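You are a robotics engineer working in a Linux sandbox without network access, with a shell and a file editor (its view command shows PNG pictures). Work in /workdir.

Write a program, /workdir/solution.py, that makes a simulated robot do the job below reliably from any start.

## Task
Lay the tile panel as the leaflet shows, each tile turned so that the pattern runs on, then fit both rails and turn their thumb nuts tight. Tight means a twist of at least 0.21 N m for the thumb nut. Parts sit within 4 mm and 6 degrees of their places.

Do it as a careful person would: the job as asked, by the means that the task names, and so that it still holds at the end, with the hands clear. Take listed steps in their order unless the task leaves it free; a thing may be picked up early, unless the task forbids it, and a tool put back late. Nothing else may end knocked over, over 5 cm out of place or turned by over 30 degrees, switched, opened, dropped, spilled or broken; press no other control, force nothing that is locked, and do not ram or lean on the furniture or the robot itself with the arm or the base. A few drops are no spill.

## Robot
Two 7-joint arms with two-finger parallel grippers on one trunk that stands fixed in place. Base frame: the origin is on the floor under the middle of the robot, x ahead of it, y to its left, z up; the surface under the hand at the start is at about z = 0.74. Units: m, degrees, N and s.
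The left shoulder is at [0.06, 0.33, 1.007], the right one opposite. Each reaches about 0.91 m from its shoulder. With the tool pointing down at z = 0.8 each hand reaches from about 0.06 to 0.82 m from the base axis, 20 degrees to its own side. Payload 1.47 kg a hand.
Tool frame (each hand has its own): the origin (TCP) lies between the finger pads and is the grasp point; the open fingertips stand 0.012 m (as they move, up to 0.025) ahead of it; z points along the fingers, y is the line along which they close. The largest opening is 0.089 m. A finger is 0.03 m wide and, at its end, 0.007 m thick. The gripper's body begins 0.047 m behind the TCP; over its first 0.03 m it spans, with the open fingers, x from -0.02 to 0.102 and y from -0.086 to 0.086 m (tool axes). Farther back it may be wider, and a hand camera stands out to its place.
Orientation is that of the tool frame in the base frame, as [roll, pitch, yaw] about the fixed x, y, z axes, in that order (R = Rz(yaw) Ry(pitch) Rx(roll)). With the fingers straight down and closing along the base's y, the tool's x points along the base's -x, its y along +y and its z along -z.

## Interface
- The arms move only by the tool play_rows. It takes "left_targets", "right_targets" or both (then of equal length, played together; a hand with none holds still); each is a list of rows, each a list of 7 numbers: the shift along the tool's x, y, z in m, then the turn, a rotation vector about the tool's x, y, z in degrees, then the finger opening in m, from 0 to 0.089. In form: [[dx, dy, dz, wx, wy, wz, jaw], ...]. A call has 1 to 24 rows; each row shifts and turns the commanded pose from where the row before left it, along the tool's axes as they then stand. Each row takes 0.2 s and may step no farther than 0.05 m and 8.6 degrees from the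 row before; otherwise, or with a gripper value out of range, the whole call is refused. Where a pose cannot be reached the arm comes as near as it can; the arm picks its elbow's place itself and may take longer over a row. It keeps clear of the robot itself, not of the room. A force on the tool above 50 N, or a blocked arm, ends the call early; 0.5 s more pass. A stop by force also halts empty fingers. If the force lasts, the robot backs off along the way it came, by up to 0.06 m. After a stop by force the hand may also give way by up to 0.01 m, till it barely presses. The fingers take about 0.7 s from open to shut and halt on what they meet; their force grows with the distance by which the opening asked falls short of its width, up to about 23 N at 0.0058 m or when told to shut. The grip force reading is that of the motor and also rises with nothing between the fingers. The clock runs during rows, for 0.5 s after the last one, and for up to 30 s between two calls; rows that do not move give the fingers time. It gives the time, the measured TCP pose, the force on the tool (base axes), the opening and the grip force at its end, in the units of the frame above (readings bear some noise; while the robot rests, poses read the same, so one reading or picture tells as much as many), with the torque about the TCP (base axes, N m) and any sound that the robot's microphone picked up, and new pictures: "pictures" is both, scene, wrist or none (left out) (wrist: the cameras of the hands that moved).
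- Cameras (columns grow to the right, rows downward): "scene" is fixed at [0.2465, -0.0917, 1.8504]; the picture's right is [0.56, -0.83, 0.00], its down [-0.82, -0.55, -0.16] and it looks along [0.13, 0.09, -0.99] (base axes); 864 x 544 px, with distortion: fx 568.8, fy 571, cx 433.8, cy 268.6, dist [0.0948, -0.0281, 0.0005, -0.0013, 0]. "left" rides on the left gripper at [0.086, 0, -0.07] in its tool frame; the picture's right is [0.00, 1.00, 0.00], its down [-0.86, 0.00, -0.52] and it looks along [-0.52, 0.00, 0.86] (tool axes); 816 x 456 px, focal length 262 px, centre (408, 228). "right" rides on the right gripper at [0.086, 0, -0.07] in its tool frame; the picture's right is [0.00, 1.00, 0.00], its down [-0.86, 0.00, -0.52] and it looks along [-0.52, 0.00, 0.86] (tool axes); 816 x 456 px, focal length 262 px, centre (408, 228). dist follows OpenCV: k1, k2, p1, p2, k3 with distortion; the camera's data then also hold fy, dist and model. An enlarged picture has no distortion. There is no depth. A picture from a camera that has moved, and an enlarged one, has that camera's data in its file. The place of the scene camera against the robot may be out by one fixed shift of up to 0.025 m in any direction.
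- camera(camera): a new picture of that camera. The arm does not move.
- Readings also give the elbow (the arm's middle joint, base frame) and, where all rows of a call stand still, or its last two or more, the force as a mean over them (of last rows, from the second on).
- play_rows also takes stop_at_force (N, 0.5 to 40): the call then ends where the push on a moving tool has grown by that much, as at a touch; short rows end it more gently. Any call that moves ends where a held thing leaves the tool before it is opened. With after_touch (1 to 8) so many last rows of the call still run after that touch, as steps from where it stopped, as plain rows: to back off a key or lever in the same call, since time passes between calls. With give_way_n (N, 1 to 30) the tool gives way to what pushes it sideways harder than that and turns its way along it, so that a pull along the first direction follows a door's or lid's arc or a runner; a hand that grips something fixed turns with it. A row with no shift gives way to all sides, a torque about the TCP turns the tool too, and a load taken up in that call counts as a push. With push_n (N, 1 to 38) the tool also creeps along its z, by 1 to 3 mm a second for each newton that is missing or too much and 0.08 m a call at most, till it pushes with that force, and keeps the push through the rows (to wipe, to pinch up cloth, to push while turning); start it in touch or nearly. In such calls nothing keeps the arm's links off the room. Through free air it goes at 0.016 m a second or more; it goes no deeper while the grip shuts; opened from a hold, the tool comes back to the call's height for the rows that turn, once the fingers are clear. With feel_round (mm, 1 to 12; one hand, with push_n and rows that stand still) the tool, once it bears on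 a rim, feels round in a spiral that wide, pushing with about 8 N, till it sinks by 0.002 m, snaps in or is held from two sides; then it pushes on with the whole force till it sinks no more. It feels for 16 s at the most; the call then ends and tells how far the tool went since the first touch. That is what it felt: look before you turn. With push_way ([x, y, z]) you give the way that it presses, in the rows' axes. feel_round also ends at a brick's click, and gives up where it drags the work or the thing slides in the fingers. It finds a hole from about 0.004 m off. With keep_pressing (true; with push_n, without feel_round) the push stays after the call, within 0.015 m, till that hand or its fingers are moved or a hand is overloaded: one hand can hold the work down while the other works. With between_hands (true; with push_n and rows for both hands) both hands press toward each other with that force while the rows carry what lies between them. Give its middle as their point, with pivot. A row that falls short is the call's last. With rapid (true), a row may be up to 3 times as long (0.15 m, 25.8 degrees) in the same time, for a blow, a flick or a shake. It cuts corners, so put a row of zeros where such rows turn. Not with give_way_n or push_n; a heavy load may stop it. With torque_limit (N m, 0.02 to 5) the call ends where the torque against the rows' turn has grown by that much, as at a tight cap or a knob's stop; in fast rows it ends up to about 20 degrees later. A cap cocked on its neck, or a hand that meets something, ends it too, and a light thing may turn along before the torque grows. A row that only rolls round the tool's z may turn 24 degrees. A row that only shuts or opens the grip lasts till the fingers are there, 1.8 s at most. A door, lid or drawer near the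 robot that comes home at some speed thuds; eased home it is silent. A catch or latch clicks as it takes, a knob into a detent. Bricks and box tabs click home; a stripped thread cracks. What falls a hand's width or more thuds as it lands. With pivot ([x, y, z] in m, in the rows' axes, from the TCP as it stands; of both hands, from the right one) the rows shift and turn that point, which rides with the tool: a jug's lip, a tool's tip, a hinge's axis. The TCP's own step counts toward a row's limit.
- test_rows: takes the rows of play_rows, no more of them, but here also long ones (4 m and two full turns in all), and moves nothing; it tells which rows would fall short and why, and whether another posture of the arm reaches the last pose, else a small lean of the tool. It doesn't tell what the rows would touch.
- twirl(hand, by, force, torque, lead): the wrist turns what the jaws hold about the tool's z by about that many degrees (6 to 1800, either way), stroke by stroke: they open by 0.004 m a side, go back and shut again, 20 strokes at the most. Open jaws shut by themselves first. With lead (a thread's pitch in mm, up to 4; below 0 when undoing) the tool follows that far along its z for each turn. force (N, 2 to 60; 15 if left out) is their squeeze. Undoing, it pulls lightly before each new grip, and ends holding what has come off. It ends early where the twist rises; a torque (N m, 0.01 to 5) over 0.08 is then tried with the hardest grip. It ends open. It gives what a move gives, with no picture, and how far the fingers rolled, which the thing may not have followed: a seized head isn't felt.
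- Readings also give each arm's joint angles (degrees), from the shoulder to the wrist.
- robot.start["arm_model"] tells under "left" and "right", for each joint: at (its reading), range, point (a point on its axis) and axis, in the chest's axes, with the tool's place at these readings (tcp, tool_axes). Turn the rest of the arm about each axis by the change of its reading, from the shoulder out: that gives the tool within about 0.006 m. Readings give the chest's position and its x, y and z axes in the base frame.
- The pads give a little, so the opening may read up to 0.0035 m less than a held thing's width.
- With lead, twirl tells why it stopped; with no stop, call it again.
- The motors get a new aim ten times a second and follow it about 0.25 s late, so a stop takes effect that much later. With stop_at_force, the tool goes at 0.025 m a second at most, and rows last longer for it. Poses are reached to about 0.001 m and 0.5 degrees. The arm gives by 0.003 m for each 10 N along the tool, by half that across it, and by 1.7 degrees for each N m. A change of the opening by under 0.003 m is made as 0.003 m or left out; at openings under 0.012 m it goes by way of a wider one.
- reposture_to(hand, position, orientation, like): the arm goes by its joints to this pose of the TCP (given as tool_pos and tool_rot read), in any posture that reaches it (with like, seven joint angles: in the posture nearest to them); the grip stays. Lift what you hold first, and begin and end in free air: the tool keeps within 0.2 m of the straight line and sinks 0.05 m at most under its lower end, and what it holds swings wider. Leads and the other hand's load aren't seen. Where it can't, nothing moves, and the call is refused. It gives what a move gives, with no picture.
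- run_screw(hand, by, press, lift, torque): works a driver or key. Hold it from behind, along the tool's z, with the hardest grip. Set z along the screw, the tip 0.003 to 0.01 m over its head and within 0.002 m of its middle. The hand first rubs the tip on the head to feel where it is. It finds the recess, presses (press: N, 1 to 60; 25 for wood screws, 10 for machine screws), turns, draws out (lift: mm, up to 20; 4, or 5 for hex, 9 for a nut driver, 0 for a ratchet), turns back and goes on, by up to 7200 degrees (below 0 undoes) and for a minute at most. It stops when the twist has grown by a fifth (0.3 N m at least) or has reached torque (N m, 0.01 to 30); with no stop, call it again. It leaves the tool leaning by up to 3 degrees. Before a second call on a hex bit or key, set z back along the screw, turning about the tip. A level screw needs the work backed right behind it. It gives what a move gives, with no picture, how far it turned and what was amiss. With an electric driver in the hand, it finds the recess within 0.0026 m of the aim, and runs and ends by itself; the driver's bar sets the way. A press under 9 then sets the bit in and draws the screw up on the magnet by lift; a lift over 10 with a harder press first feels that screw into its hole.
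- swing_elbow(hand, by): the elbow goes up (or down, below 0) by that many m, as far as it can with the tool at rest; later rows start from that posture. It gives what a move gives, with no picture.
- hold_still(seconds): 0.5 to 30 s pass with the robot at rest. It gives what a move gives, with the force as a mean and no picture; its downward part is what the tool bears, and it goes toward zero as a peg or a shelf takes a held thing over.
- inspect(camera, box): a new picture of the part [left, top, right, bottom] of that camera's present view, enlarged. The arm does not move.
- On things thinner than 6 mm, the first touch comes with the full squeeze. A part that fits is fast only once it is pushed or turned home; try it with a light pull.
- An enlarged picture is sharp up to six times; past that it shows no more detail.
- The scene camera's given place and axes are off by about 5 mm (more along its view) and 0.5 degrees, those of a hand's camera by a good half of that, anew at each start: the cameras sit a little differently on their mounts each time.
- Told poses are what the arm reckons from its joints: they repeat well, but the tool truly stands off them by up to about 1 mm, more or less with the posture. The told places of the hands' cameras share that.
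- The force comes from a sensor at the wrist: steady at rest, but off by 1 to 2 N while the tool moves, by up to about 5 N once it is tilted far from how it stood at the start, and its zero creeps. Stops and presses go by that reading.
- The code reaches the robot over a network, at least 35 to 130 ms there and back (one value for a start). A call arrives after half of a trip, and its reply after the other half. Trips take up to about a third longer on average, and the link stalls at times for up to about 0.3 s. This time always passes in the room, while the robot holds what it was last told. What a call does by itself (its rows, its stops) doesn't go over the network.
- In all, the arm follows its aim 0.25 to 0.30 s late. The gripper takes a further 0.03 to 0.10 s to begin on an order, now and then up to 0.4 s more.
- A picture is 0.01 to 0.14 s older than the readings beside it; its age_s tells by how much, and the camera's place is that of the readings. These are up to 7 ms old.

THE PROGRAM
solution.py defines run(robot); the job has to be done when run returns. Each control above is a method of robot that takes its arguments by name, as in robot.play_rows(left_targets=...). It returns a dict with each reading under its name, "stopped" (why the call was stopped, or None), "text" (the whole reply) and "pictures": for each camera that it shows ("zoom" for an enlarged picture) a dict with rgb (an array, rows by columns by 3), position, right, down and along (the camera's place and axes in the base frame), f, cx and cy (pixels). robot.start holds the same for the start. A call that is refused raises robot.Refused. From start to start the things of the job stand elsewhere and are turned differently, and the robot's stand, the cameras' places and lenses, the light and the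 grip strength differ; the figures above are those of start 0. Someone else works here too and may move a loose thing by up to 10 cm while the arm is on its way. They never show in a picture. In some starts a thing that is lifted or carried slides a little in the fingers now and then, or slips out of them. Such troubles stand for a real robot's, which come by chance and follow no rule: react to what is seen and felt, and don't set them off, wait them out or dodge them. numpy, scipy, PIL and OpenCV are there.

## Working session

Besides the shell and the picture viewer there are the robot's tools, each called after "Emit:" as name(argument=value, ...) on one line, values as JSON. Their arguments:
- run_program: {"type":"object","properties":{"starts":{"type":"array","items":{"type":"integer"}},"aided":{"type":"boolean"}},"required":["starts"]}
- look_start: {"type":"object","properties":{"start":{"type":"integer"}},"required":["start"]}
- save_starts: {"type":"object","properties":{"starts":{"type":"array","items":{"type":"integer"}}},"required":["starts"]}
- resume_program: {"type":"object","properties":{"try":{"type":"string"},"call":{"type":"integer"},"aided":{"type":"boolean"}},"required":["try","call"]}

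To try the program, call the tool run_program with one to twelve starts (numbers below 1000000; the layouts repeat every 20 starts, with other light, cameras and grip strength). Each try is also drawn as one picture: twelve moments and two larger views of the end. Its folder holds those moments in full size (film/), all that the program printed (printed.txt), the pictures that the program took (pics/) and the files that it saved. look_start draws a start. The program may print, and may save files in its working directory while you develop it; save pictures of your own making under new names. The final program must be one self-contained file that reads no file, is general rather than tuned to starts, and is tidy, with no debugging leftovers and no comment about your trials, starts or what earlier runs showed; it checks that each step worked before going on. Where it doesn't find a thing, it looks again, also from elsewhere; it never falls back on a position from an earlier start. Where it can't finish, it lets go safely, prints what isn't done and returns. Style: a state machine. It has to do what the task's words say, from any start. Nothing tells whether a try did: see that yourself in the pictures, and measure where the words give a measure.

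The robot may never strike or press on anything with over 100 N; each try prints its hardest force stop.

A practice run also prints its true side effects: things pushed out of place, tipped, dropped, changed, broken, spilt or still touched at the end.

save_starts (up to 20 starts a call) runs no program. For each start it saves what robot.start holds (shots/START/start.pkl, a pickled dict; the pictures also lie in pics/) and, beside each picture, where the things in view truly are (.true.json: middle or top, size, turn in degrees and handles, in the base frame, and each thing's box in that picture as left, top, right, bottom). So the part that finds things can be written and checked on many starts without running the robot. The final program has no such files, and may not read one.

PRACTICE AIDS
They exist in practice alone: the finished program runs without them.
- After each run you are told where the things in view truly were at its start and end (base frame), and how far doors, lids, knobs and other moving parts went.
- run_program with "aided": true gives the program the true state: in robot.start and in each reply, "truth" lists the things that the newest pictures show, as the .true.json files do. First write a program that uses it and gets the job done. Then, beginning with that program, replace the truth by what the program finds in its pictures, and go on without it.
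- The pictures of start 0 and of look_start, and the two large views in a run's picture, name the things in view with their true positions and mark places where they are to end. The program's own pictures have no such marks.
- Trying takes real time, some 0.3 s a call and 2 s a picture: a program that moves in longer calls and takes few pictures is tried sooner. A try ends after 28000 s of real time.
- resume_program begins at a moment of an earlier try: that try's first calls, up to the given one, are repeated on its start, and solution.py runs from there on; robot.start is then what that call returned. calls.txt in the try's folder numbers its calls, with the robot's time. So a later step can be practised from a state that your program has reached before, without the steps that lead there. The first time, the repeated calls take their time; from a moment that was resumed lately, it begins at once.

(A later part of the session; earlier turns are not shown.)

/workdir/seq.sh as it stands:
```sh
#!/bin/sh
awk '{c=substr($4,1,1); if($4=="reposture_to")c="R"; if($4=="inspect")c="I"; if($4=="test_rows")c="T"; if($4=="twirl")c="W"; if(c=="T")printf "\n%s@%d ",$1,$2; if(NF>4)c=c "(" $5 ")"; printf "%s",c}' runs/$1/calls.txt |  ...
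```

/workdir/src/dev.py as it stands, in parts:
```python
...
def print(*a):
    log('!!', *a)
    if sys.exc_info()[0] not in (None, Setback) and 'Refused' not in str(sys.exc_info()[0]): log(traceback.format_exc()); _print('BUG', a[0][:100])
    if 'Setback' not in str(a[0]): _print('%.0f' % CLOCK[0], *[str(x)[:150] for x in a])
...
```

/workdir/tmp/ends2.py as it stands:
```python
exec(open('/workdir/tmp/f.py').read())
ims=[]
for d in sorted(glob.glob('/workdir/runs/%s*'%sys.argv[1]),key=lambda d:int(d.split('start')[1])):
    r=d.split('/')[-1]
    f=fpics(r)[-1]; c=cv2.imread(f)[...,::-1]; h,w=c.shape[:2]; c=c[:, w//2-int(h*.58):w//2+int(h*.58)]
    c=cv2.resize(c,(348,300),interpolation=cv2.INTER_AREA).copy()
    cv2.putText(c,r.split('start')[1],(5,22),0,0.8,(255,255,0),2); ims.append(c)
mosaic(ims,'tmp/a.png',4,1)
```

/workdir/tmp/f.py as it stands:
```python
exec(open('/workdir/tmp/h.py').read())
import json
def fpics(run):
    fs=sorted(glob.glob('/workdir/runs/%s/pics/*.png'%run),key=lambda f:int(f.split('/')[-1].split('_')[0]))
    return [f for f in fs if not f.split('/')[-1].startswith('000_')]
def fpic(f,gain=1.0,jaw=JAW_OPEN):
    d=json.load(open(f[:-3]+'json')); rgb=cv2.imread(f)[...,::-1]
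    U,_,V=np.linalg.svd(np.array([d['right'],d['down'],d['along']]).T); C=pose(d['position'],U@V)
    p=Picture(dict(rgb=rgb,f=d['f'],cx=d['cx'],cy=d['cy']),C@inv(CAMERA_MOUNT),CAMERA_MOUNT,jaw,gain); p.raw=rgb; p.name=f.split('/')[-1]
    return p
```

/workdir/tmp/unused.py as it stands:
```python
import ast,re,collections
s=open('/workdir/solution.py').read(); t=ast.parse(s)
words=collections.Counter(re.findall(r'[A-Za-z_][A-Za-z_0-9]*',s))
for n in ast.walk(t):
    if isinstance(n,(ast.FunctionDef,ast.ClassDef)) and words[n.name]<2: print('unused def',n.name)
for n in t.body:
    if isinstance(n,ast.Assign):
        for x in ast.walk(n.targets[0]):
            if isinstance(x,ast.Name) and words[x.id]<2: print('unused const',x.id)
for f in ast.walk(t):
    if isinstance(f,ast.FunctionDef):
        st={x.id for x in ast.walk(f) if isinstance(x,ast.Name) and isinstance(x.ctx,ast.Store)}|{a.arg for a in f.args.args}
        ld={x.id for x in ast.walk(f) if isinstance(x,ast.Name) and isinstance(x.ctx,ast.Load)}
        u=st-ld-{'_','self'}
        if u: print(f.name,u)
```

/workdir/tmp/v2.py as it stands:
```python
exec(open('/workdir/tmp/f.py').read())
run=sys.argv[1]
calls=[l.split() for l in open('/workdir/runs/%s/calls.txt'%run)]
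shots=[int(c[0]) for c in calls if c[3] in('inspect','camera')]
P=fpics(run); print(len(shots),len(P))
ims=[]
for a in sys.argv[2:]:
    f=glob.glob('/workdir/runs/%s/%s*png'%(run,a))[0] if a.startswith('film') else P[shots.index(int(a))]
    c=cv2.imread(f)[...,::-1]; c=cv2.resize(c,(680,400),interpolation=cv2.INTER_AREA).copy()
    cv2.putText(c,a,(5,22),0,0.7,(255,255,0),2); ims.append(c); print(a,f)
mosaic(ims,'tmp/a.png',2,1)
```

```bash
cd /workdir; for r in runs/040_*; do echo "== $r"; grep -A22 BIAS $r/log.txt | grep -E "BIAS|panel|adjust_tile" | cut -c1-110 | head -12; grep '!!' $r/log.txt | cut -c1-150; grep -E "twist " $r/log.txt | grep -v twirl | cut -c1-32 | tr '\n' ' '; echo; done
```

```text
== runs/040_start133
 405.9 BIAS
 428.2   panel 3:-0.1,-1.9,0.1 loose 16
 428.2 #253 adjust_tile right
 442.8   panel 3:0.2,-0.3,-0.2 loose 16
 442.8 #263 adjust_tile right
 868.5 BIAS
 893.4   panel 12:-3.0,-0.3,0.3 loose 7
 893.4 #528 adjust_tile left
 909.5   panel 12:-0.6,-0.2,0.9 loose 7
 909.5 #538 adjust_tile left
 176.1 !! Setback in approach: the part is no longer where it was
 309.2 !! Setback in lay_tile: the tile came down on something
1036.3 !! Setback in carry: the right arm did not arrive: stopped in row 12 (right hand): the held thing left the tool; the commanded pose is now the 
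1646.2 !! The panel is laid and fastened.
1417.2    #738 stopped: the twis 1427.8 #745 nut_twist right 1430.7    twist 0.33015475556666 1614.6    #770 stopped: the twis 1625.2 #777 nut_twist left 1632.5    twist 0.30027091206813 
== runs/040_start135
 277.2 BIAS
 298.2   panel 3:-0.6,-2.4,-0.1 loose 16
 298.2 #188 adjust_tile right
 312.8   panel 3:-0.5,-0.7,-0.8 loose 16
 312.8 #198 adjust_tile right
 729.1 BIAS
 752.9   panel 12:-2.5,-0.4,-0.1 loose 7
 752.9 #458 adjust_tile right
 769.0   panel 12:-0.6,-0.1,0.3 loose 7
 769.0 #468 adjust_tile right
1623.0 !! The panel is laid and fastened.
1287.5    #684 stopped: the twis 1297.7 #691 nut_twist right 1299.9    twist 0.42965716757855 1592.1    #775 stopped: the twis 1602.4 #782 nut_twist left 1611.7    twist 0.31969001163568 
== runs/040_start139
 325.0 BIAS
 346.5   panel 3:-0.5,-3.1,-0.3 loose 15
 346.5 #216 adjust_tile left
 362.2   panel 3:-0.1,-0.4,-0.8 loose 15
 362.2 #226 adjust_tile left
 820.1 BIAS
 843.5   panel 12:-2.2,0.1,0.3 loose 6
 843.5 #539 adjust_tile right
 859.8   panel 12:-0.2,0.2,0.4 loose 6
 859.8 #549 adjust_tile right
 477.3 !! Setback in carry: the right arm did not arrive: stopped in row 4 (right hand): the held thing left the tool; the commanded pose is now the m
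1040.5 !! Setback in carry: the right arm did not arrive: stopped in row 4 (right hand): the held thing left the tool; the commanded pose is now the m
1638.9 !! The panel is laid and fastened.
1354.3    #764 stopped: the twis 1364.8 #771 nut_twist left 1377.2    twist 0.37988713292560 1605.3    #839 stopped: the twis 1615.7 #846 nut_twist right 1627.6    twist 0.34022555924258 
== runs/040_start161
 307.0 BIAS
 329.3   panel 3:0.2,-2.9,-0.1 loose 16
 329.3 #206 adjust_tile left
 345.0   panel 3:0.3,-0.8,-0.5 loose 16
 345.0 #216 adjust_tile left
 794.0 BIAS
 818.0   panel 12:-4.3,-0.2,0.0 loose 7
 818.0 #493 adjust_tile right
 834.3   panel 12:-1.2,-0.0,1.1 loose 7
 834.3 #503 adjust_tile right
 131.0 !! Setback in approach: the part is no longer where it was
 408.7 !! Setback in carry: the right arm did not arrive: stopped in row 5 (right hand): the held thing left the tool; the commanded pose is now the m
1600.0 !! The panel is laid and fastened.
1312.2    #699 stopped: the twis 1322.9 #706 nut_twist left 1333.2    twist 0.30951207752537 1565.8    #777 stopped: the twis 1576.5 #784 nut_twist right 1588.5    twist 0.39952109505054 
== runs/040_start163
 282.3 BIAS
 304.6   panel 3:0.3,-3.2,-0.4 loose 16
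 304.6 #190 adjust_tile left
 319.3   panel 3:0.2,-0.5,-0.8 loose 16
 319.3 #200 adjust_tile left
 718.7 BIAS
 739.6   panel 12:-3.1,-0.5,0.1 loose 7
 739.6 #460 adjust_tile left
 756.4   panel 12:-0.7,-0.3,1.0 loose 7
 756.4 #470 adjust_tile left
1530.7 !! The panel is laid and fastened.
1225.5    #668 stopped: the twis 1236.1 #675 nut_twist right 1246.4    twist 0.30997004619621 1494.4    #742 stopped: the twis 1504.9 #749 nut_twist left 1517.6    twist 0.41978646168980 
== runs/040_start168
 339.9 BIAS
 361.4   panel 3:-0.0,-4.8,-0.3 loose 16
 361.4 #226 adjust_tile right
 376.4   panel 3:-0.1,-1.2,-1.1 loose 16
 376.4 #236 adjust_tile right
 878.5 BIAS
 903.6   panel 12:-2.8,0.3,-0.1 loose 7
 903.6 #568 adjust_tile left
 920.5   panel 12:-0.6,0.1,0.6 loose 7
 920.5 #578 adjust_tile left
1705.2 !! The panel is laid and fastened.
1352.1    #752 stopped: the twis 1362.6 #759 nut_twist right 1387.3    twist 0.24014763117523 1427.6    #790 stopped: the twis 1437.8 #797 nut_twist right 1462.5    twist 0.26075083247220 1675.3    #858 stopped: the twis 1685.7 #865 nut_twist left 1693.5    twist 0.36001812264200 
```

```bash
cd /workdir && grep -B7 -A6 "came down on" runs/040_start133/log.txt | cut -c1-200; cp tmp/dev_keep.py src/dev.py; ./build.sh final; python tmp/unused.py; awk 'length>100' solution.py | wc -l; diff tmp/solution_033.py solution.py
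```

```text
 288.7 #173 grasp right
 292.2    feel ok off [-0.2 -0.5 -0.2] F [-0.2  0.1  0.4]
 293.7 #176 carry right
 305.8 #180 lay_tile right
 305.8 #180 measure_grip right
 305.8   in hand (0.13 0.17 -0.06 | 0.11 -0.12 0.02) w 49.9 
 309.2    feel HIT off [-0.9 -0.5  2.3] F [-0.2  0.2  0.1]
 309.2 !! Setback in lay_tile: the tile came down on something
 309.2 #183 recover right
 310.3 #184 put_down right
 321.2    feel HIT off [ 1.2 -0.6 28.4] F [-0.7 -0.5  1.5]
 328.5 #194 inspect right
 332.8   panel  loose 17
 332.8 plan right blue (310.3 -251.8 766.9 y-179.5 t0.0) -> the blue tile in row 1, column 3 grip (0.0 0.0 11.1 y180.0 t0.0) open 66 cost 11.0 gap 1
2142 solution.py
0
892a893
> FEEL_ERROR = 3 * MM                   # how far heights felt in two postures may disagree
1931c1932
<             if arm.tool[2, 3] - put[2, 3] < 2.5 * MM:
---
>             if arm.tool[2, 3] - put[2, 3] < FEEL_ERROR:
1949c1950
<         for side, heading in itertools.product((0, -5, 5, -10, 10), (0, 180)):
---
>         for side, heading in itertools.product((0, -5, 5, -13, 13), (0, 180)):
2023c2024
<         if max(np.abs(heights)) < 1.5 * MM:
---
>         if max(np.abs(heights)) < FEEL_ERROR:
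2058c2059
<         if height < -3 * MM:
---
>         if height < -FEEL_ERROR:
2064c2065
<         down, margin = height < 1.3 * MM, (0.05, 0.03, 0.01)[place.pushes]
---
>         down, margin = height < FEEL_ERROR, (0.05, 0.03, 0.01)[place.pushes]
```

```bash
cd /workdir && awk '$1>255 && $1<385' runs/040_start133/log.txt | cut -c1-170; python - <<'EOF'
calls=[l.split() for l in open('/workdir/runs/040_start133/calls.txt')]
print([int(c[0]) for c in calls if c[3] in('inspect','camera') and 150<int(c[0])<225])
EOF
```

```text
 257.8    feel ok off [ 0.4  0.1 -0.6] F [-0.1  0.3 -0.8]
 259.0    feel ok off [ 0.1  0.4 -0.6] F [-0.4 -0.9 -1. ]
 260.3    feel HIT off [0.4 0.3 1. ] F [-0.1 -0.1  0. ]
 262.8 #157 push_tile left
 267.9    feel ok off [-0.  -0.3 -0.3] F [-0.1 -0.2  0.2]
 270.1    feel ok off [-0.3 -0.2  0.1] F [-0.6  0.1  0.3]
 271.8 #163 check_tile left
 271.8 #163 inspect left
 276.9   panel 1:-0.4,0.3,0.1 loose 18
 276.9 #167 adjust_tile left
 276.9 plan right blue (305.8 -233.8 767.3 y-2.4 t0.0) -> the blue tile in row 1, column 3 grip (0.0 0.0 11.1 y90.0 t0.0) open 66 cost 11.0 gap 0
 276.9 #167 approach left
 288.7   seen (306.3 -232.9 766.9 y-2.2 t0.0)  open 66
 288.7 #173 grasp right
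 292.2    feel ok off [-0.2 -0.5 -0.2] F [-0.2  0.1  0.4]
 293.7 #176 carry right
 305.8 #180 lay_tile right
 305.8 #180 measure_grip right
 305.8   in hand (0.13 0.17 -0.06 | 0.11 -0.12 0.02) w 49.9 
 309.2    feel HIT off [-0.9 -0.5  2.3] F [-0.2  0.2  0.1]
 309.2 !! Setback in lay_tile: the tile came down on something
 309.2 #183 recover right
 310.3 #184 put_down right
 321.2    feel HIT off [ 1.2 -0.6 28.4] F [-0.7 -0.5  1.5]
 328.5 #194 inspect right
 332.8   panel  loose 17
 332.8 plan right blue (310.3 -251.8 766.9 y-179.5 t0.0) -> the blue tile in row 1, column 3 grip (0.0 0.0 11.1 y180.0 t0.0) open 66 cost 11.0 gap 1
 332.8 #197 approach right
 340.5   seen (309.6 -251.0 766.9 y-179.6 t0.0)  open 66
 340.5 #201 grasp right
 343.9    feel ok off [ 0.   0.1 -0.1] F [-0.6  0.1  0.3]
 345.4 #204 carry right
 357.9 #208 lay_tile right
 357.9 #208 measure_grip right
 357.9   in hand (0.28 0.03 -0.31 | 0.19 0.22 0.07) w 49.9 
 361.1    feel ok off [ 0.1  0.2 -0.5] F [-0.4  0.1 -0.7]
 362.2    feel ok off [-0.1 -0.2 -0.3] F [-0.4  0.  -0.5]
 363.3    feel ok off [ 0.  -0.1  1.2] F [-1.1 -0.4  2.5]
 365.8 #215 push_tile right
 370.8    feel ok off [ 0.1 -0.1 -0.1] F [-0.4  0.   0.2]
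 373.1    feel ok off [ 0.5  0.  -0.9] F [-0.6 -0.5  0.4]
 374.8 #221 check_tile right
 374.8 #221 inspect right
 382.9   panel 2:0.5,-0.2,0.1 loose 17
 382.9 #225 adjust_tile right
 382.9 plan right red (282.0 -154.5 766.9 y-69.6 t0.0) -> the red tile in row 1, column 4 grip (0.0 0.0 11.1 y0.0 t0.0) open 66 cost 10.7 gap 0
 382.9 #225 approach right
[151, 167, 172, 181, 194, 197, 200, 209]
```

```bash
cd /workdir && python tmp/v2.py 040_start133 167 181 194 197
```

```text
97 97
167 /workdir/runs/040_start133/pics/197_zoom.png
181 /workdir/runs/040_start133/pics/213_zoom.png
194 /workdir/runs/040_start133/pics/227_zoom.png
197 /workdir/runs/040_start133/pics/230_zoom.png
```

View /workdir/tmp/a.png

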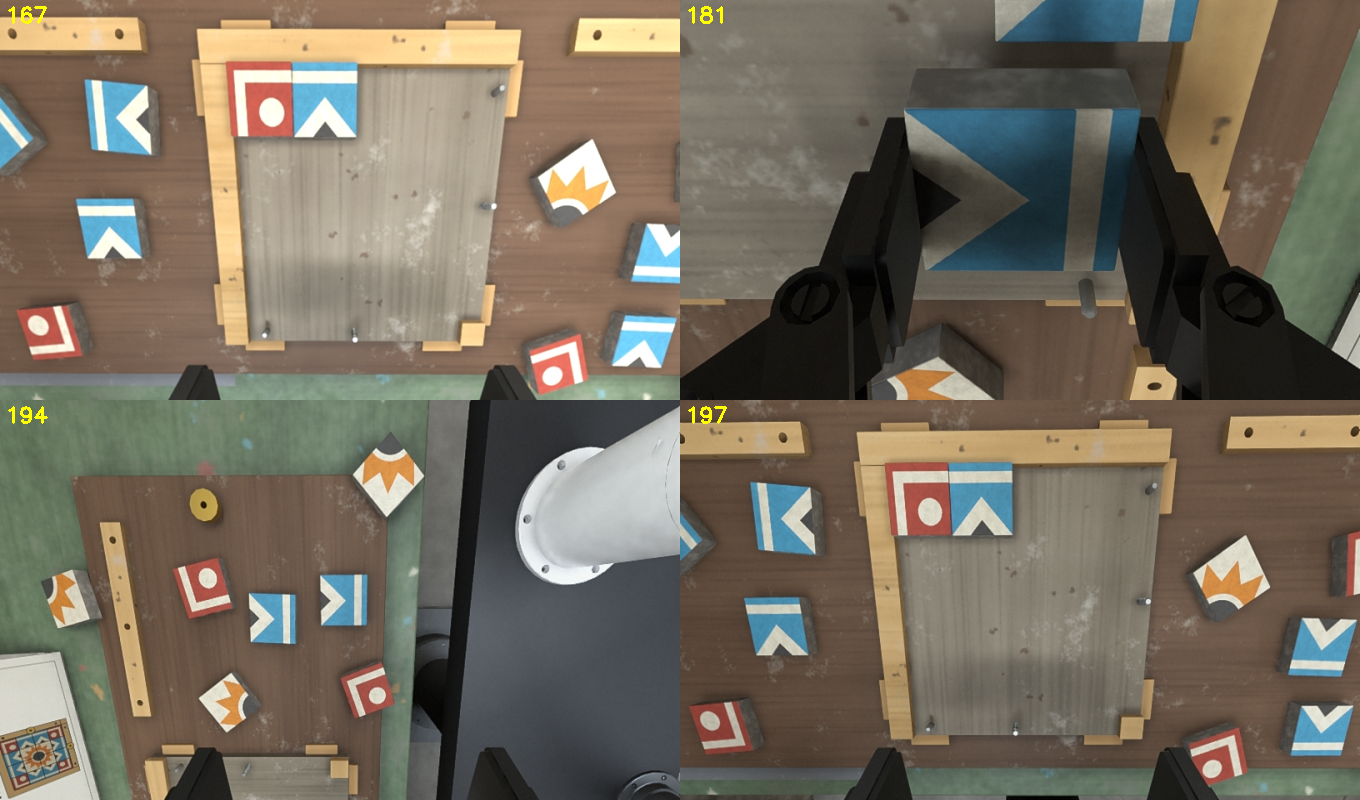

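Emit:
run_program(starts=[172,173,174,175,176,177,178,179,180,181,182,183])

```text
start 172: the program ran to its end; ended at 1440 s after 715 calls; force stops 0; side effects: none; picture: runs/041_start172/film.png
truly, at the start (base frame, m): little red tile middle [0.356, 0.421, 0.76], turned -89.0 degrees; little blue tile middle [0.438, 0.333, 0.76], turned -178.0 degrees; little blue tile middle [0.378, 0.24, 0.76], turned -72.0 degrees; little red tile middle [0.356, -0.145, 0.76], turned 1.0 degrees; little blue tile middle [0.513, -0.254, 0.76], turned 61.0 degrees; little orange tile middle [0.345, -0.359, 0.76], turned 178.0 degrees; little orange tile middle [0.316, 0.511, 0.748], turned -31.0 degrees; little blue tile middle [0.438, -0.233, 0.76], turned 88.0 degrees; little blue tile middle [0.469, 0.257, 0.76], turned 60.0 degrees; little orange tile middle [0.669, -0.287, 0.754], turned -95.0 degrees; little orange tile middle [0.535, -0.165, 0.76], turned -135.0 degrees; little blue tile middle [0.52, 0.333, 0.76], turned -94.0 degrees; little red tile middle [0.487, 0.503, 0.748], turned 3.0 degrees; little blue tile middle [0.354, 0.333, 0.76], turned 153.0 degrees; little blue tile middle [0.438, -0.145, 0.76], turned -90.0 degrees; little red tile middle [0.438, -0.321, 0.76], turned -93.0 degrees
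truly, at the end (base frame, m): little red tile middle [0.554, 0.127, 0.772], turned -90.0 degrees; little blue tile middle [0.504, 0.126, 0.772], turned 0.0 degrees; little blue tile middle [0.554, 0.026, 0.772], turned -90.0 degrees; little red tile middle [0.554, -0.026, 0.772], turned 180.0 degrees; little blue tile middle [0.403, 0.025, 0.772], turned 90.0 degrees; little orange tile middle [0.504, 0.026, 0.772], turned -180.0 degrees; little orange tile middle [0.503, 0.076, 0.772], turned -90.0 degrees; little blue tile middle [0.504, -0.025, 0.772], turned 180.0 degrees; little blue tile middle [0.454, 0.126, 0.772], turned 0.0 degrees; little orange tile middle [0.453, 0.026, 0.772], turned 90.0 degrees; little orange tile middle [0.453, 0.076, 0.772], turned 0.0 degrees; little blue tile middle [0.403, 0.075, 0.772], turned 90.0 degrees; little red tile middle [0.402, -0.025, 0.772], turned 90.0 degrees; little blue tile middle [0.554, 0.076, 0.772], turned -90.0 degrees; little blue tile middle [0.453, -0.026, 0.772], turned 180.0 degrees; little red tile middle [0.403, 0.126, 0.772], turned 0.0 degrees
The panel is laid and fastened.

start 173: the program ran to its end; ended at 1614 s after 810 calls; force stops 0; side effects: none; picture: runs/041_start173/film.png
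truly, at the start (base frame, m): little red tile middle [0.306, 0.421, 0.76], turned -89.0 degrees; little blue tile middle [0.459, 0.474, 0.759], turned 102.0 degrees; little blue tile middle [0.315, 0.257, 0.76], turned -163.0 degrees; little red tile middle [0.282, -0.155, 0.76], turned -160.0 degrees; little blue tile middle [0.306, -0.233, 0.76], turned -92.0 degrees; little orange tile middle [0.266, -0.364, 0.76], turned -46.0 degrees; little orange tile middle [0.615, 0.373, 0.755], turned 81.0 degrees; little blue tile middle [0.388, -0.233, 0.76], turned 88.0 degrees; little blue tile middle [0.494, 0.247, 0.76], turned -5.0 degrees; little orange tile middle [0.615, -0.252, 0.755], turned 13.0 degrees; little orange tile middle [0.445, -0.141, 0.76], turned -145.0 degrees; little blue tile middle [0.486, 0.356, 0.76], turned -146.0 degrees; little red tile middle [0.313, 0.346, 0.76], turned 95.0 degrees; little blue tile middle [0.359, 0.499, 0.754], turned 42.0 degrees; little blue tile middle [0.257, -0.07, 0.758], turned 179.0 degrees; little red tile middle [0.461, -0.263, 0.76], turned -77.0 degrees
truly, at the end (base frame, m): little red tile middle [0.354, 0.127, 0.772], turned 0.0 degrees; little blue tile middle [0.353, 0.076, 0.772], turned 90.0 degrees; little blue tile middle [0.504, 0.076, 0.772], turned -90.0 degrees; little red tile middle [0.504, -0.025, 0.772], turned 180.0 degrees; little blue tile middle [0.504, 0.026, 0.772], turned -90.0 degrees; little orange tile middle [0.403, 0.027, 0.772], turned 90.0 degrees; little orange tile middle [0.454, 0.027, 0.772], turned 180.0 degrees; little blue tile middle [0.403, -0.024, 0.772], turned 180.0 degrees; little blue tile middle [0.404, 0.127, 0.772], turned 0.0 degrees; little orange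 tile middle [0.404, 0.077, 0.772], turned 0.0 degrees; little orange tile middle [0.454, 0.077, 0.772], turned -90.0 degrees; little blue tile middle [0.455, 0.127, 0.772], turned 0.0 degrees; little red tile middle [0.505, 0.127, 0.772], turned -90.0 degrees; little blue tile middle [0.353, 0.026, 0.772], turned 90.0 degrees; little blue tile middle [0.454, -0.025, 0.772], turned 180.0 degrees; little red tile middle [0.352, -0.024, 0.772], turned 90.0 degrees
Setback in grasp: the fingers shut at 0.0 mm
The panel is laid and fastened.

start 174: the program ran to its end; ended at 1564 s after 717 calls; force stops 0; side effects: none; picture: runs/041_start174/film.png
truly, at the start (base frame, m): little red tile middle [0.383, 0.512, 0.76], turned -28.0 degrees; little blue tile middle [0.478, 0.392, 0.76], turned 15.0 degrees; little blue tile middle [0.376, 0.276, 0.76], turned -164.0 degrees; little red tile middle [0.406, -0.095, 0.76], turned 1.0 degrees; little blue tile middle [0.357, -0.191, 0.758], turned 31.0 degrees; little orange tile middle [0.599, -0.336, 0.755], turned 96.0 degrees; little orange tile middle [0.476, 0.307, 0.76], turned -170.0 degrees; little blue tile middle [0.721, -0.223, 0.754], turned 36.0 degrees; little blue tile middle [0.56, 0.272, 0.76], turned -99.0 degrees; little orange tile middle [0.579, -0.193, 0.76], turned 177.0 degrees; little orange tile middle [0.57, -0.095, 0.76], turned 178.0 degrees; little blue tile middle [0.355, 0.432, 0.757], turned -177.0 degrees; little red tile middle [0.5, 0.508, 0.76], turned 63.0 degrees; little blue tile middle [0.583, 0.54, 0.756], turned -125.0 degrees; little blue tile middle [0.489, -0.122, 0.76], turned -89.0 degrees; little red tile middle [0.473, -0.187, 0.76], turned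 -87.0 degrees
truly, at the end (base frame, m): little red tile middle [0.604, 0.176, 0.772], turned -90.0 degrees; little blue tile middle [0.605, 0.076, 0.772], turned -90.0 degrees; little blue tile middle [0.604, 0.126, 0.772], turned -90.0 degrees; little red tile middle [0.453, 0.176, 0.772], turned 0.0 degrees; little blue tile middle [0.554, 0.025, 0.772], turned 180.0 degrees; little orange tile middle [0.504, 0.126, 0.772], turned 0.0 degrees; little orange tile middle [0.554, 0.126, 0.772], turned -90.0 degrees; little blue tile middle [0.454, 0.075, 0.772], turned 90.0 degrees; little blue tile middle [0.554, 0.176, 0.772], turned 0.0 degrees; little orange tile middle [0.554, 0.076, 0.772], turned 180.0 degrees; little orange tile middle [0.504, 0.075, 0.772], turned 90.0 degrees; little blue tile middle [0.454, 0.126, 0.772], turned 90.0 degrees; little red tile middle [0.604, 0.025, 0.772], turned -180.0 degrees; little blue tile middle [0.503, 0.176, 0.772], turned 0.0 degrees; little blue tile middle [0.504, 0.025, 0.772], turned 180.0 degrees; little red tile middle [0.453, 0.025, 0.772], turned 90.0 degrees
Setback in carry: the left arm did not arrive: stopped in row 4 (left hand): the held thing left the tool; the commanded pose is now the measured one
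The panel is laid and fastened.

start 175: the program ran to its end; ended at 1672 s after 796 calls; force stops 0; side effects: none; picture: runs/041_start175/film.png
truly, at the start (base frame, m): little red tile middle [0.409, 0.287, 0.759], turned 41.0 degrees; little blue tile middle [0.583, 0.204, 0.76], turned 48.0 degrees; little blue tile middle [0.403, 0.102, 0.757], turned 176.0 degrees; little red tile middle [0.537, -0.286, 0.76], turned 52.0 degrees; little blue tile middle [0.598, -0.381, 0.76], turned 148.0 degrees; little orange tile middle [0.759, -0.406, 0.755], turned -96.0 degrees; little orange tile middle [0.491, 0.101, 0.76], turned -102.0 degrees; little blue tile middle [0.428, -0.5, 0.76], turned -105.0 degrees; little blue tile middle [0.593, 0.362, 0.748], turned -27.0 degrees; little orange tile middle [0.675, -0.537, 0.756], turned 49.0 degrees; little orange tile middle [0.633, -0.291, 0.76], turned 151.0 degrees; little blue tile middle [0.62, 0.113, 0.76], turned 30.0 degrees; little red tile middle [0.456, 0.183, 0.76], turned 179.0 degrees; little blue tile middle [0.494, 0.331, 0.757], turned -142.0 degrees; little blue tile middle [0.455, -0.374, 0.76], turned 105.0 degrees; little red tile middle [0.538, -0.471, 0.76], turned -93.0 degrees
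truly, at the end (base frame, m): little red tile middle [0.503, -0.174, 0.772], turned 90.0 degrees; little blue tile middle [0.503, -0.074, 0.772], turned 90.0 degrees; little blue tile middle [0.604, -0.174, 0.772], turned -180.0 degrees; little red tile middle [0.655, -0.023, 0.772], turned -90.0 degrees; little blue tile middle [0.604, -0.023, 0.772], turned 0.0 degrees; little orange tile middle [0.554, -0.124, 0.772], turned 90.0 degrees; little orange tile middle [0.604, -0.123, 0.772], turned -180.0 degrees; little blue tile middle [0.654, -0.123, 0.772], turned -90.0 degrees; little blue tile middle [0.554, -0.174, 0.772], turned -180.0 degrees; little orange tile middle [0.554, -0.074, 0.772], turned 0.0 degrees; little orange tile middle [0.604, -0.073, 0.772], turned -90.0 degrees; little blue tile middle [0.503, -0.124, 0.772], turned 90.0 degrees; little red tile middle [0.503, -0.023, 0.772], turned 0.0 degrees; little blue tile middle [0.554, -0.023, 0.772], turned 0.0 degrees; little blue tile middle [0.655, -0.073, 0.772], turned -90.0 degrees; little red tile middle [0.654, -0.175, 0.772], turned -180.0 degrees
The panel is laid and fastened.

start 176: the program ran to its end; ended at 1551 s after 783 calls; force stops 0; side effects: none; picture: runs/041_start176/film.png
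truly, at the start (base frame, m): little red tile middle [0.422, 0.405, 0.76], turned 180.0 degrees; little blue tile middle [0.394, 0.5, 0.748], turned -89.0 degrees; little blue tile middle [0.406, 0.245, 0.76], turned -3.0 degrees; little red tile middle [0.355, -0.09, 0.757], turned 83.0 degrees; little blue tile middle [0.453, -0.241, 0.76], turned -28.0 degrees; little orange tile middle [0.364, -0.304, 0.76], turned 105.0 degrees; little orange tile middle [0.488, 0.245, 0.76], turned -92.0 degrees; little blue tile middle [0.569, -0.321, 0.76], turned -99.0 degrees; little blue tile middle [0.632, 0.223, 0.76], turned -75.0 degrees; little orange tile middle [0.57, -0.233, 0.76], turned 88.0 degrees; little orange tile middle [0.554, -0.143, 0.76], turned 175.0 degrees; little blue tile middle [0.513, 0.4, 0.76], turned 156.0 degrees; little red tile middle [0.365, 0.324, 0.76], turned -21.0 degrees; little blue tile middle [0.57, 0.485, 0.756], turned 101.0 degrees; little blue tile middle [0.444, -0.122, 0.76], turned 156.0 degrees; little red tile middle [0.5, -0.377, 0.758], turned 0.0 degrees
truly, at the end (base frame, m): little red tile middle [0.453, 0.126, 0.772], turned 0.0 degrees; little blue tile middle [0.605, 0.026, 0.772], turned -90.0 degrees; little blue tile middle [0.605, 0.076, 0.772], turned -90.0 degrees; little red tile middle [0.604, -0.025, 0.772], turned -180.0 degrees; little blue tile middle [0.554, -0.026, 0.772], turned -180.0 degrees; little orange tile middle [0.554, 0.026, 0.772], turned -180.0 degrees; little orange tile middle [0.554, 0.076, 0.772], turned -90.0 degrees; little blue tile middle [0.453, 0.075, 0.772], turned 90.0 degrees; little blue tile middle [0.453, 0.025, 0.772], turned 90.0 degrees; little orange tile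 middle [0.504, 0.075, 0.772], turned 0.0 degrees; little orange tile middle [0.504, 0.025, 0.772], turned 90.0 degrees; little blue tile middle [0.554, 0.126, 0.772], turned 0.0 degrees; little red tile middle [0.604, 0.126, 0.772], turned -90.0 degrees; little blue tile middle [0.503, 0.126, 0.772], turned 0.0 degrees; little blue tile middle [0.504, -0.026, 0.772], turned -180.0 degrees; little red tile middle [0.453, -0.025, 0.772], turned 90.0 degrees
Setback in carry: the right arm did not arrive: stopped in row 8 (right hand): the held thing left the tool; the commanded pose is now the measured one
The panel is laid and fastened.

start 177: the program ran to its end; ended at 1512 s after 758 calls; force stops 0; side effects: none; picture: runs/041_start177/film.png
truly, at the start (base frame, m): little red tile middle [0.59, 0.303, 0.76], turned 89.0 degrees; little blue tile middle [0.454, 0.253, 0.76], turned 14.0 degrees; little blue tile middle [0.396, 0.159, 0.76], turned 112.0 degrees; little red tile middle [0.396, -0.232, 0.76], turned 81.0 degrees; little blue tile middle [0.374, -0.34, 0.76], turned 80.0 degrees; little orange tile middle [0.408, -0.438, 0.76], turned 8.0 degrees; little orange tile middle [0.488, 0.145, 0.76], turned -92.0 degrees; little blue tile middle [0.488, -0.333, 0.76], turned 88.0 degrees; little blue tile middle [0.719, 0.232, 0.748], turned 88.0 degrees; little orange tile middle [0.57, -0.333, 0.76], turned 88.0 degrees; little orange tile middle [0.57, -0.245, 0.76], turned 178.0 degrees; little blue tile middle [0.431, 0.41, 0.748], turned -61.0 degrees; little red tile middle [0.37, 0.235, 0.76], turned -90.0 degrees; little blue tile middle [0.576, 0.394, 0.755], turned 113.0 degrees; little blue tile middle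 [0.488, -0.245, 0.76], turned -90.0 degrees; little red tile middle [0.531, -0.414, 0.76], turned -101.0 degrees
truly, at the end (base frame, m): little red tile middle [0.453, -0.125, 0.772], turned 90.0 degrees; little blue tile middle [0.503, 0.026, 0.772], turned 0.0 degrees; little blue tile middle [0.553, 0.027, 0.772], turned 0.0 degrees; little red tile middle [0.604, -0.125, 0.772], turned 180.0 degrees; little blue tile middle [0.604, -0.023, 0.772], turned -90.0 degrees; little orange tile middle [0.554, -0.024, 0.772], turned -90.0 degrees; little orange tile middle [0.503, -0.025, 0.772], turned 0.0 degrees; little blue tile middle [0.604, -0.074, 0.772], turned -90.0 degrees; little blue tile middle [0.453, -0.074, 0.772], turned 90.0 degrees; little orange tile middle [0.554, -0.074, 0.772], turned 180.0 degrees; little orange tile middle [0.503, -0.075, 0.772], turned 90.0 degrees; little blue tile middle [0.503, -0.125, 0.772], turned 180.0 degrees; little red tile middle [0.604, 0.027, 0.772], turned -90.0 degrees; little blue tile middle [0.453, -0.024, 0.772], turned 90.0 degrees; little blue tile middle [0.553, -0.125, 0.772], turned 180.0 degrees; little red tile middle [0.453, 0.026, 0.772], turned 0.0 degrees
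Setback in approach: the part is no longer where it was
The panel is laid and fastened.

start 178: the program ran to its end; ended at 1575 s after 751 calls; force stops 0; side effects: none; picture: runs/041_start178/film.png
truly, at the start (base frame, m): little red tile middle [0.546, 0.398, 0.76], turned 131.0 degrees; little blue tile middle [0.627, 0.362, 0.76], turned 111.0 degrees; little blue tile middle [0.402, 0.193, 0.757], turned -108.0 degrees; little red tile middle [0.467, -0.239, 0.76], turned 2.0 degrees; little blue tile middle [0.554, -0.352, 0.76], turned 107.0 degrees; little orange tile middle [0.401, -0.417, 0.756], turned -96.0 degrees; little orange tile middle [0.483, 0.171, 0.76], turned 115.0 degrees; little blue tile middle [0.538, -0.283, 0.76], turned 88.0 degrees; little blue tile middle [0.62, 0.195, 0.76], turned -3.0 degrees; little orange tile middle [0.642, -0.314, 0.76], turned 109.0 degrees; little orange tile middle [0.62, -0.195, 0.76], turned 178.0 degrees; little blue tile middle [0.535, 0.276, 0.76], turned 96.0 degrees; little red tile middle [0.649, 0.444, 0.755], turned 28.0 degrees; little blue tile middle [0.444, 0.287, 0.76], turned 114.0 degrees; little blue tile middle [0.538, -0.195, 0.76], turned -90.0 degrees; little red tile middle [0.604, -0.441, 0.755], turned 157.0 degrees
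truly, at the end (base frame, m): little red tile middle [0.654, 0.076, 0.772], turned -90.0 degrees; little blue tile middle [0.504, 0.025, 0.772], turned 90.0 degrees; little blue tile middle [0.604, 0.076, 0.772], turned 0.0 degrees; little red tile middle [0.654, -0.075, 0.772], turned 180.0 degrees; little blue tile middle [0.604, -0.075, 0.772], turned -180.0 degrees; little orange tile middle [0.604, -0.025, 0.772], turned 180.0 degrees; little orange tile middle [0.604, 0.025, 0.772], turned -90.0 degrees; little blue tile middle [0.654, -0.024, 0.772], turned -90.0 degrees; little blue tile middle [0.504, -0.025, 0.772], turned 90.0 degrees; little orange tile middle [0.554, -0.025, 0.772], turned 90.0 degrees; little orange tile middle [0.554, 0.026, 0.772], turned 0.0 degrees; little blue tile middle [0.553, 0.076, 0.772], turned 0.0 degrees; little red tile middle [0.504, -0.075, 0.772], turned 91.0 degrees; little blue tile middle [0.654, 0.026, 0.772], turned -90.0 degrees; little blue tile middle [0.554, -0.075, 0.772], turned -180.0 degrees; little red tile middle [0.503, 0.076, 0.772], turned 0.0 degrees
The panel is laid and fastened.

start 179: the program ran to its end; ended at 1540 s after 786 calls; force stops 0; side effects: none; picture: runs/041_start179/film.png
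truly, at the start (base frame, m): little red tile middle [0.388, 0.448, 0.76], turned 43.0 degrees; little blue tile middle [0.47, 0.379, 0.76], turned 154.0 degrees; little blue tile middle [0.366, 0.25, 0.76], turned -119.0 degrees; little red tile middle [0.356, -0.077, 0.758], turned 8.0 degrees; little blue tile middle [0.406, -0.233, 0.76], turned -92.0 degrees; little orange tile middle [0.359, -0.307, 0.759], turned 38.0 degrees; little orange tile middle [0.488, 0.245, 0.76], turned -92.0 degrees; little blue tile middle [0.488, -0.233, 0.76], turned 88.0 degrees; little blue tile middle [0.57, 0.245, 0.76], turned -3.0 degrees; little orange tile middle [0.57, -0.233, 0.76], turned 88.0 degrees; little orange tile middle [0.57, -0.145, 0.76], turned 178.0 degrees; little blue tile middle [0.59, 0.321, 0.76], turned -46.0 degrees; little red tile middle [0.501, 0.492, 0.754], turned 88.0 degrees; little blue tile middle [0.58, 0.505, 0.748], turned 179.0 degrees; little blue tile middle [0.447, -0.14, 0.76], turned -105.0 degrees; little red tile middle [0.718, -0.231, 0.754], turned -95.0 degrees
truly, at the end (base frame, m): little red tile middle [0.604, 0.127, 0.772], turned -90.0 degrees; little blue tile middle [0.604, 0.025, 0.772], turned -90.0 degrees; little blue tile middle [0.604, 0.076, 0.772], turned -90.0 degrees; little red tile middle [0.453, 0.126, 0.772], turned 0.0 degrees; little blue tile middle [0.554, -0.024, 0.772], turned -180.0 degrees; little orange tile middle [0.554, 0.026, 0.772], turned -180.0 degrees; little orange tile middle [0.554, 0.076, 0.772], turned -90.0 degrees; little blue tile middle [0.454, 0.025, 0.772], turned 90.0 degrees; little blue tile middle [0.553, 0.126, 0.772], turned 0.0 degrees; little orange tile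 middle [0.503, 0.076, 0.772], turned 0.0 degrees; little orange tile middle [0.504, 0.026, 0.772], turned 90.0 degrees; little blue tile middle [0.503, 0.126, 0.772], turned 0.0 degrees; little red tile middle [0.604, -0.025, 0.772], turned 179.0 degrees; little blue tile middle [0.453, 0.076, 0.772], turned 90.0 degrees; little blue tile middle [0.504, -0.025, 0.772], turned 180.0 degrees; little red tile middle [0.453, -0.025, 0.772], turned 90.0 degrees
Setback in carry: the right arm did not arrive: stopped in row 5 (right hand): the held thing left the tool; the commanded pose is now the measured one
Setback in carry: the left arm did not arrive: stopped in row 4 (left hand): the held thing left the tool; the commanded pose is now the measured one
The panel is laid and fastened.

start 180: the program ran to its end; ended at 1552 s after 760 calls; force stops 0; side effects: none; picture: runs/041_start180/film.png
truly, at the start (base frame, m): little red tile middle [0.491, 0.3, 0.76], turned -70.0 degrees; little blue tile middle [0.618, 0.443, 0.755], turned -122.0 degrees; little blue tile middle [0.414, 0.176, 0.76], turned 161.0 degrees; little red tile middle [0.407, -0.204, 0.76], turned 1.0 degrees; little blue tile middle [0.406, -0.283, 0.76], turned -92.0 degrees; little orange tile middle [0.406, -0.371, 0.76], turned -91.0 degrees; little orange tile middle [0.488, 0.195, 0.76], turned -92.0 degrees; little blue tile middle [0.488, -0.283, 0.76], turned 88.0 degrees; little blue tile middle [0.57, 0.195, 0.76], turned -3.0 degrees; little orange tile middle [0.506, -0.382, 0.76], turned -179.0 degrees; little orange tile middle [0.562, -0.207, 0.76], turned 126.0 degrees; little blue tile middle [0.498, 0.444, 0.755], turned 114.0 degrees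; little red tile middle [0.385, 0.296, 0.76], turned 11.0 degrees; little blue tile middle [0.569, 0.273, 0.76], turned -8.0 degrees; little blue tile middle [0.488, -0.195, 0.76], turned -90.0 degrees; little red tile middle [0.438, -0.442, 0.754], turned -93.0 degrees
truly, at the end (base frame, m): little red tile middle [0.453, 0.076, 0.772], turned 0.0 degrees; little blue tile middle [0.453, -0.024, 0.772], turned 90.0 degrees; little blue tile middle [0.554, 0.077, 0.772], turned 0.0 degrees; little red tile middle [0.604, -0.075, 0.772], turned -180.0 degrees; little blue tile middle [0.604, -0.024, 0.772], turned -90.0 degrees; little orange tile middle [0.553, 0.026, 0.772], turned -90.0 degrees; little orange tile middle [0.503, 0.027, 0.772], turned 0.0 degrees; little blue tile middle [0.554, -0.075, 0.772], turned -180.0 degrees; little blue tile middle [0.453, 0.026, 0.772], turned 90.0 degrees; little orange tile middle [0.553, -0.025, 0.772], turned 180.0 degrees; little orange tile middle [0.503, -0.024, 0.772], turned 90.0 degrees; little blue tile middle [0.604, 0.026, 0.772], turned -90.0 degrees; little red tile middle [0.604, 0.076, 0.772], turned -90.0 degrees; little blue tile middle [0.504, 0.077, 0.772], turned 0.0 degrees; little blue tile middle [0.503, -0.074, 0.772], turned 180.0 degrees; little red tile middle [0.453, -0.075, 0.772], turned 90.0 degrees
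Setback in approach: the part is no longer where it was
The panel is laid and fastened.

start 181: the program ran to its end; ended at 1631 s after 824 calls; force stops 0; side effects: none; picture: runs/041_start181/film.png
truly, at the start (base frame, m): little red tile middle [0.395, 0.439, 0.76], turned 130.0 degrees; little blue tile middle [0.379, 0.551, 0.748], turned -101.0 degrees; little blue tile middle [0.444, 0.309, 0.76], turned -98.0 degrees; little red tile middle [0.406, -0.095, 0.76], turned 1.0 degrees; little blue tile middle [0.384, -0.227, 0.76], turned 96.0 degrees; little orange tile middle [0.406, -0.334, 0.756], turned -75.0 degrees; little orange tile middle [0.742, 0.36, 0.748], turned -125.0 degrees; little blue tile middle [0.566, -0.341, 0.755], turned -19.0 degrees; little blue tile middle [0.57, 0.295, 0.76], turned -3.0 degrees; little orange tile middle [0.588, -0.213, 0.76], turned 102.0 degrees; little orange tile middle [0.582, -0.1, 0.76], turned 91.0 degrees; little blue tile middle [0.581, 0.395, 0.76], turned 30.0 degrees; little red tile middle [0.352, 0.338, 0.756], turned 176.0 degrees; little blue tile middle [0.481, 0.438, 0.76], turned 156.0 degrees; little blue tile middle [0.496, -0.107, 0.76], turned 52.0 degrees; little red tile middle [0.498, -0.251, 0.76], turned 89.0 degrees
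truly, at the end (base frame, m): little red tile middle [0.604, 0.177, 0.772], turned -90.0 degrees; little blue tile middle [0.604, 0.076, 0.772], turned -90.0 degrees; little blue tile middle [0.604, 0.127, 0.772], turned -90.0 degrees; little red tile middle [0.604, 0.025, 0.772], turned 180.0 degrees; little blue tile middle [0.554, 0.026, 0.772], turned 180.0 degrees; little orange tile middle [0.554, 0.127, 0.772], turned -90.0 degrees; little orange tile middle [0.503, 0.075, 0.772], turned 90.0 degrees; little blue tile middle [0.453, 0.076, 0.772], turned 90.0 degrees; little blue tile middle [0.503, 0.177, 0.772], turned 0.0 degrees; little orange tile middle [0.553, 0.077, 0.772], turned -180.0 degrees; little orange tile middle [0.503, 0.126, 0.772], turned 0.0 degrees; little blue tile middle [0.503, 0.025, 0.772], turned 180.0 degrees; little red tile middle [0.453, 0.025, 0.772], turned 90.0 degrees; little blue tile middle [0.554, 0.177, 0.772], turned 0.0 degrees; little blue tile middle [0.453, 0.127, 0.772], turned 90.0 degrees; little red tile middle [0.452, 0.177, 0.772], turned 0.0 degrees
Setback in carry: the right arm did not arrive: stopped in row 5 (right hand): the held thing left the tool; the commanded pose is now the measured one
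Setback in carry: the left arm did not arrive: stopped in row 4 (left hand): the held thing left the tool; the commanded pose is now the measured one
Setback in carry: the right arm did not arrive: stopped in row 5 (right hand): the held thing left the tool; the commanded pose is now the measured one
The panel is laid and fastened.

start 182: the program ran to its end; ended at 1548 s after 763 calls; force stops 0; side effects: none; picture: runs/041_start182/film.png
truly, at the start (base frame, m): little red tile middle [0.361, 0.384, 0.756], turned -31.0 degrees; little blue tile middle [0.488, 0.233, 0.76], turned -178.0 degrees; little blue tile middle [0.37, 0.13, 0.76], turned -144.0 degrees; little red tile middle [0.376, -0.24, 0.76], turned -98.0 degrees; little blue tile middle [0.419, -0.341, 0.76], turned 11.0 degrees; little orange tile middle [0.406, -0.421, 0.76], turned -91.0 degrees; little orange tile middle [0.488, 0.145, 0.76], turned -92.0 degrees; little blue tile middle [0.488, -0.333, 0.76], turned 88.0 degrees; little blue tile middle [0.566, 0.126, 0.76], turned -145.0 degrees; little orange tile middle [0.57, -0.333, 0.76], turned 88.0 degrees; little orange tile middle [0.57, -0.245, 0.76], turned 178.0 degrees; little blue tile middle [0.574, 0.305, 0.76], turned 10.0 degrees; little red tile middle [0.367, 0.284, 0.76], turned 142.0 degrees; little blue tile middle [0.488, 0.397, 0.748], turned -176.0 degrees; little blue tile middle [0.488, -0.245, 0.76], turned -90.0 degrees; little red tile middle [0.558, -0.44, 0.76], turned -51.0 degrees
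truly, at the end (base frame, m): little red tile middle [0.452, 0.026, 0.772], turned 0.0 degrees; little blue tile middle [0.503, -0.125, 0.772], turned 180.0 degrees; little blue tile middle [0.553, 0.027, 0.772], turned 0.0 degrees; little red tile middle [0.604, -0.125, 0.772], turned -180.0 degrees; little blue tile middle [0.604, -0.023, 0.772], turned -90.0 degrees; little orange tile middle [0.554, -0.023, 0.772], turned -90.0 degrees; little orange tile middle [0.503, -0.024, 0.772], turned 0.0 degrees; little blue tile middle [0.604, -0.073, 0.772], turned -90.0 degrees; little blue tile middle [0.452, -0.075, 0.772], turned 90.0 degrees; little orange tile middle [0.554, -0.074, 0.772], turned -180.0 degrees; little orange tile middle [0.504, -0.074, 0.772], turned 90.0 degrees; little blue tile middle [0.452, -0.024, 0.772], turned 90.0 degrees; little red tile middle [0.604, 0.027, 0.772], turned -90.0 degrees; little blue tile middle [0.502, 0.026, 0.772], turned 0.0 degrees; little blue tile middle [0.554, -0.125, 0.772], turned 180.0 degrees; little red tile middle [0.453, -0.125, 0.772], turned 90.0 degrees
Setback in approach: the part is no longer where it was
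The panel is laid and fastened.

start 183: the program ran to its end; ended at 1543 s after 768 calls; force stops 0; side effects: none; picture: runs/041_start183/film.png
truly, at the start (base frame, m): little red tile middle [0.401, 0.391, 0.76], turned -109.0 degrees; little blue tile middle [0.401, 0.475, 0.76], turned -163.0 degrees; little blue tile middle [0.323, 0.278, 0.76], turned -168.0 degrees; little red tile middle [0.308, -0.107, 0.76], turned 13.0 degrees; little blue tile middle [0.272, -0.222, 0.76], turned 177.0 degrees; little orange tile middle [0.299, -0.334, 0.756], turned 15.0 degrees; little orange tile middle [0.448, 0.296, 0.76], turned -132.0 degrees; little blue tile middle [0.388, -0.183, 0.76], turned 88.0 degrees; little blue tile middle [0.539, 0.292, 0.76], turned 171.0 degrees; little orange tile middle [0.395, -0.328, 0.758], turned -159.0 degrees; little orange tile middle [0.47, -0.095, 0.76], turned 178.0 degrees; little blue tile middle [0.513, 0.558, 0.748], turned 150.0 degrees; little red tile middle [0.306, 0.383, 0.76], turned 179.0 degrees; little blue tile middle [0.341, 0.554, 0.754], turned -33.0 degrees; little blue tile middle [0.388, -0.095, 0.76], turned -90.0 degrees; little red tile middle [0.621, -0.21, 0.754], turned 76.0 degrees
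truly, at the end (base frame, m): little red tile middle [0.504, 0.025, 0.772], turned 179.0 degrees; little blue tile middle [0.504, 0.076, 0.772], turned -90.0 degrees; little blue tile middle [0.504, 0.127, 0.772], turned -90.0 degrees; little red tile middle [0.353, 0.176, 0.772], turned 0.0 degrees; little blue tile middle [0.353, 0.076, 0.772], turned 90.0 degrees; little orange tile middle [0.403, 0.127, 0.772], turned 0.0 degrees; little orange tile middle [0.453, 0.126, 0.772], turned -90.0 degrees; little blue tile middle [0.453, 0.025, 0.772], turned 180.0 degrees; little blue tile middle [0.404, 0.177, 0.772], turned 0.0 degrees; little orange tile middle [0.454, 0.076, 0.772], turned 180.0 degrees; little orange tile middle [0.404, 0.076, 0.772], turned 90.0 degrees; little blue tile middle [0.353, 0.126, 0.772], turned 90.0 degrees; little red tile middle [0.504, 0.177, 0.772], turned -90.0 degrees; little blue tile middle [0.454, 0.176, 0.772], turned 0.0 degrees; little blue tile middle [0.403, 0.025, 0.772], turned 180.0 degrees; little red tile middle [0.353, 0.026, 0.772], turned 90.0 degrees
Setback in carry: the right arm did not arrive: stopped in row 5 (right hand): the held thing left the tool; the commanded pose is now the measured one
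Setback in carry: the right arm did not arrive: stopped in row 4 (right hand): the held thing left the tool; the commanded pose is now the measured one
The panel is laid and fastened.
```

```bash
cd /workdir && cp solution.py tmp/solution_041.py && cp -r src tmp/src_041 && python tmp/ends2.py 041; for d in runs/041_*; do r=$(basename $d); echo "$r picks $(./seq.sh $r | grep -c '@') slips $(grep -c 'left the tool' $d/printed.txt) other $(grep Setback $d/printed.txt | grep -vc 'left the tool') notes $(grep -c '^Not' $d/printed.txt) idle $(./seq.sh $r | grep -c 'pppRpIRpIRpIRpI')"; done; grep -n '#' solution.py | grep -iE 'start [0-9]|trial|debug|earlier|runs' ; grep -nE 'open\(|pickle|truth|imwrite' solution.py
```

```text
041_start172 picks 20 slips 0 other 0 notes 0 idle 0
041_start173 picks 21 slips 0 other 1 notes 0 idle 0
041_start174 picks 21 slips 1 other 0 notes 0 idle 0
041_start175 picks 23 slips 0 other 0 notes 0 idle 0
041_start176 picks 22 slips 1 other 0 notes 0 idle 0
041_start177 picks 20 slips 0 other 1 notes 0 idle 0
041_start178 picks 20 slips 0 other 0 notes 0 idle 0
041_start179 picks 22 slips 2 other 0 notes 0 idle 0
041_start180 picks 21 slips 0 other 1 notes 0 idle 0
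041_start181 picks 24 slips 3 other 0 notes 0 idle 0
041_start182 picks 20 slips 0 other 1 notes 0 idle 0
041_start183 picks 21 slips 2 other 0 notes 0 idle 0
```

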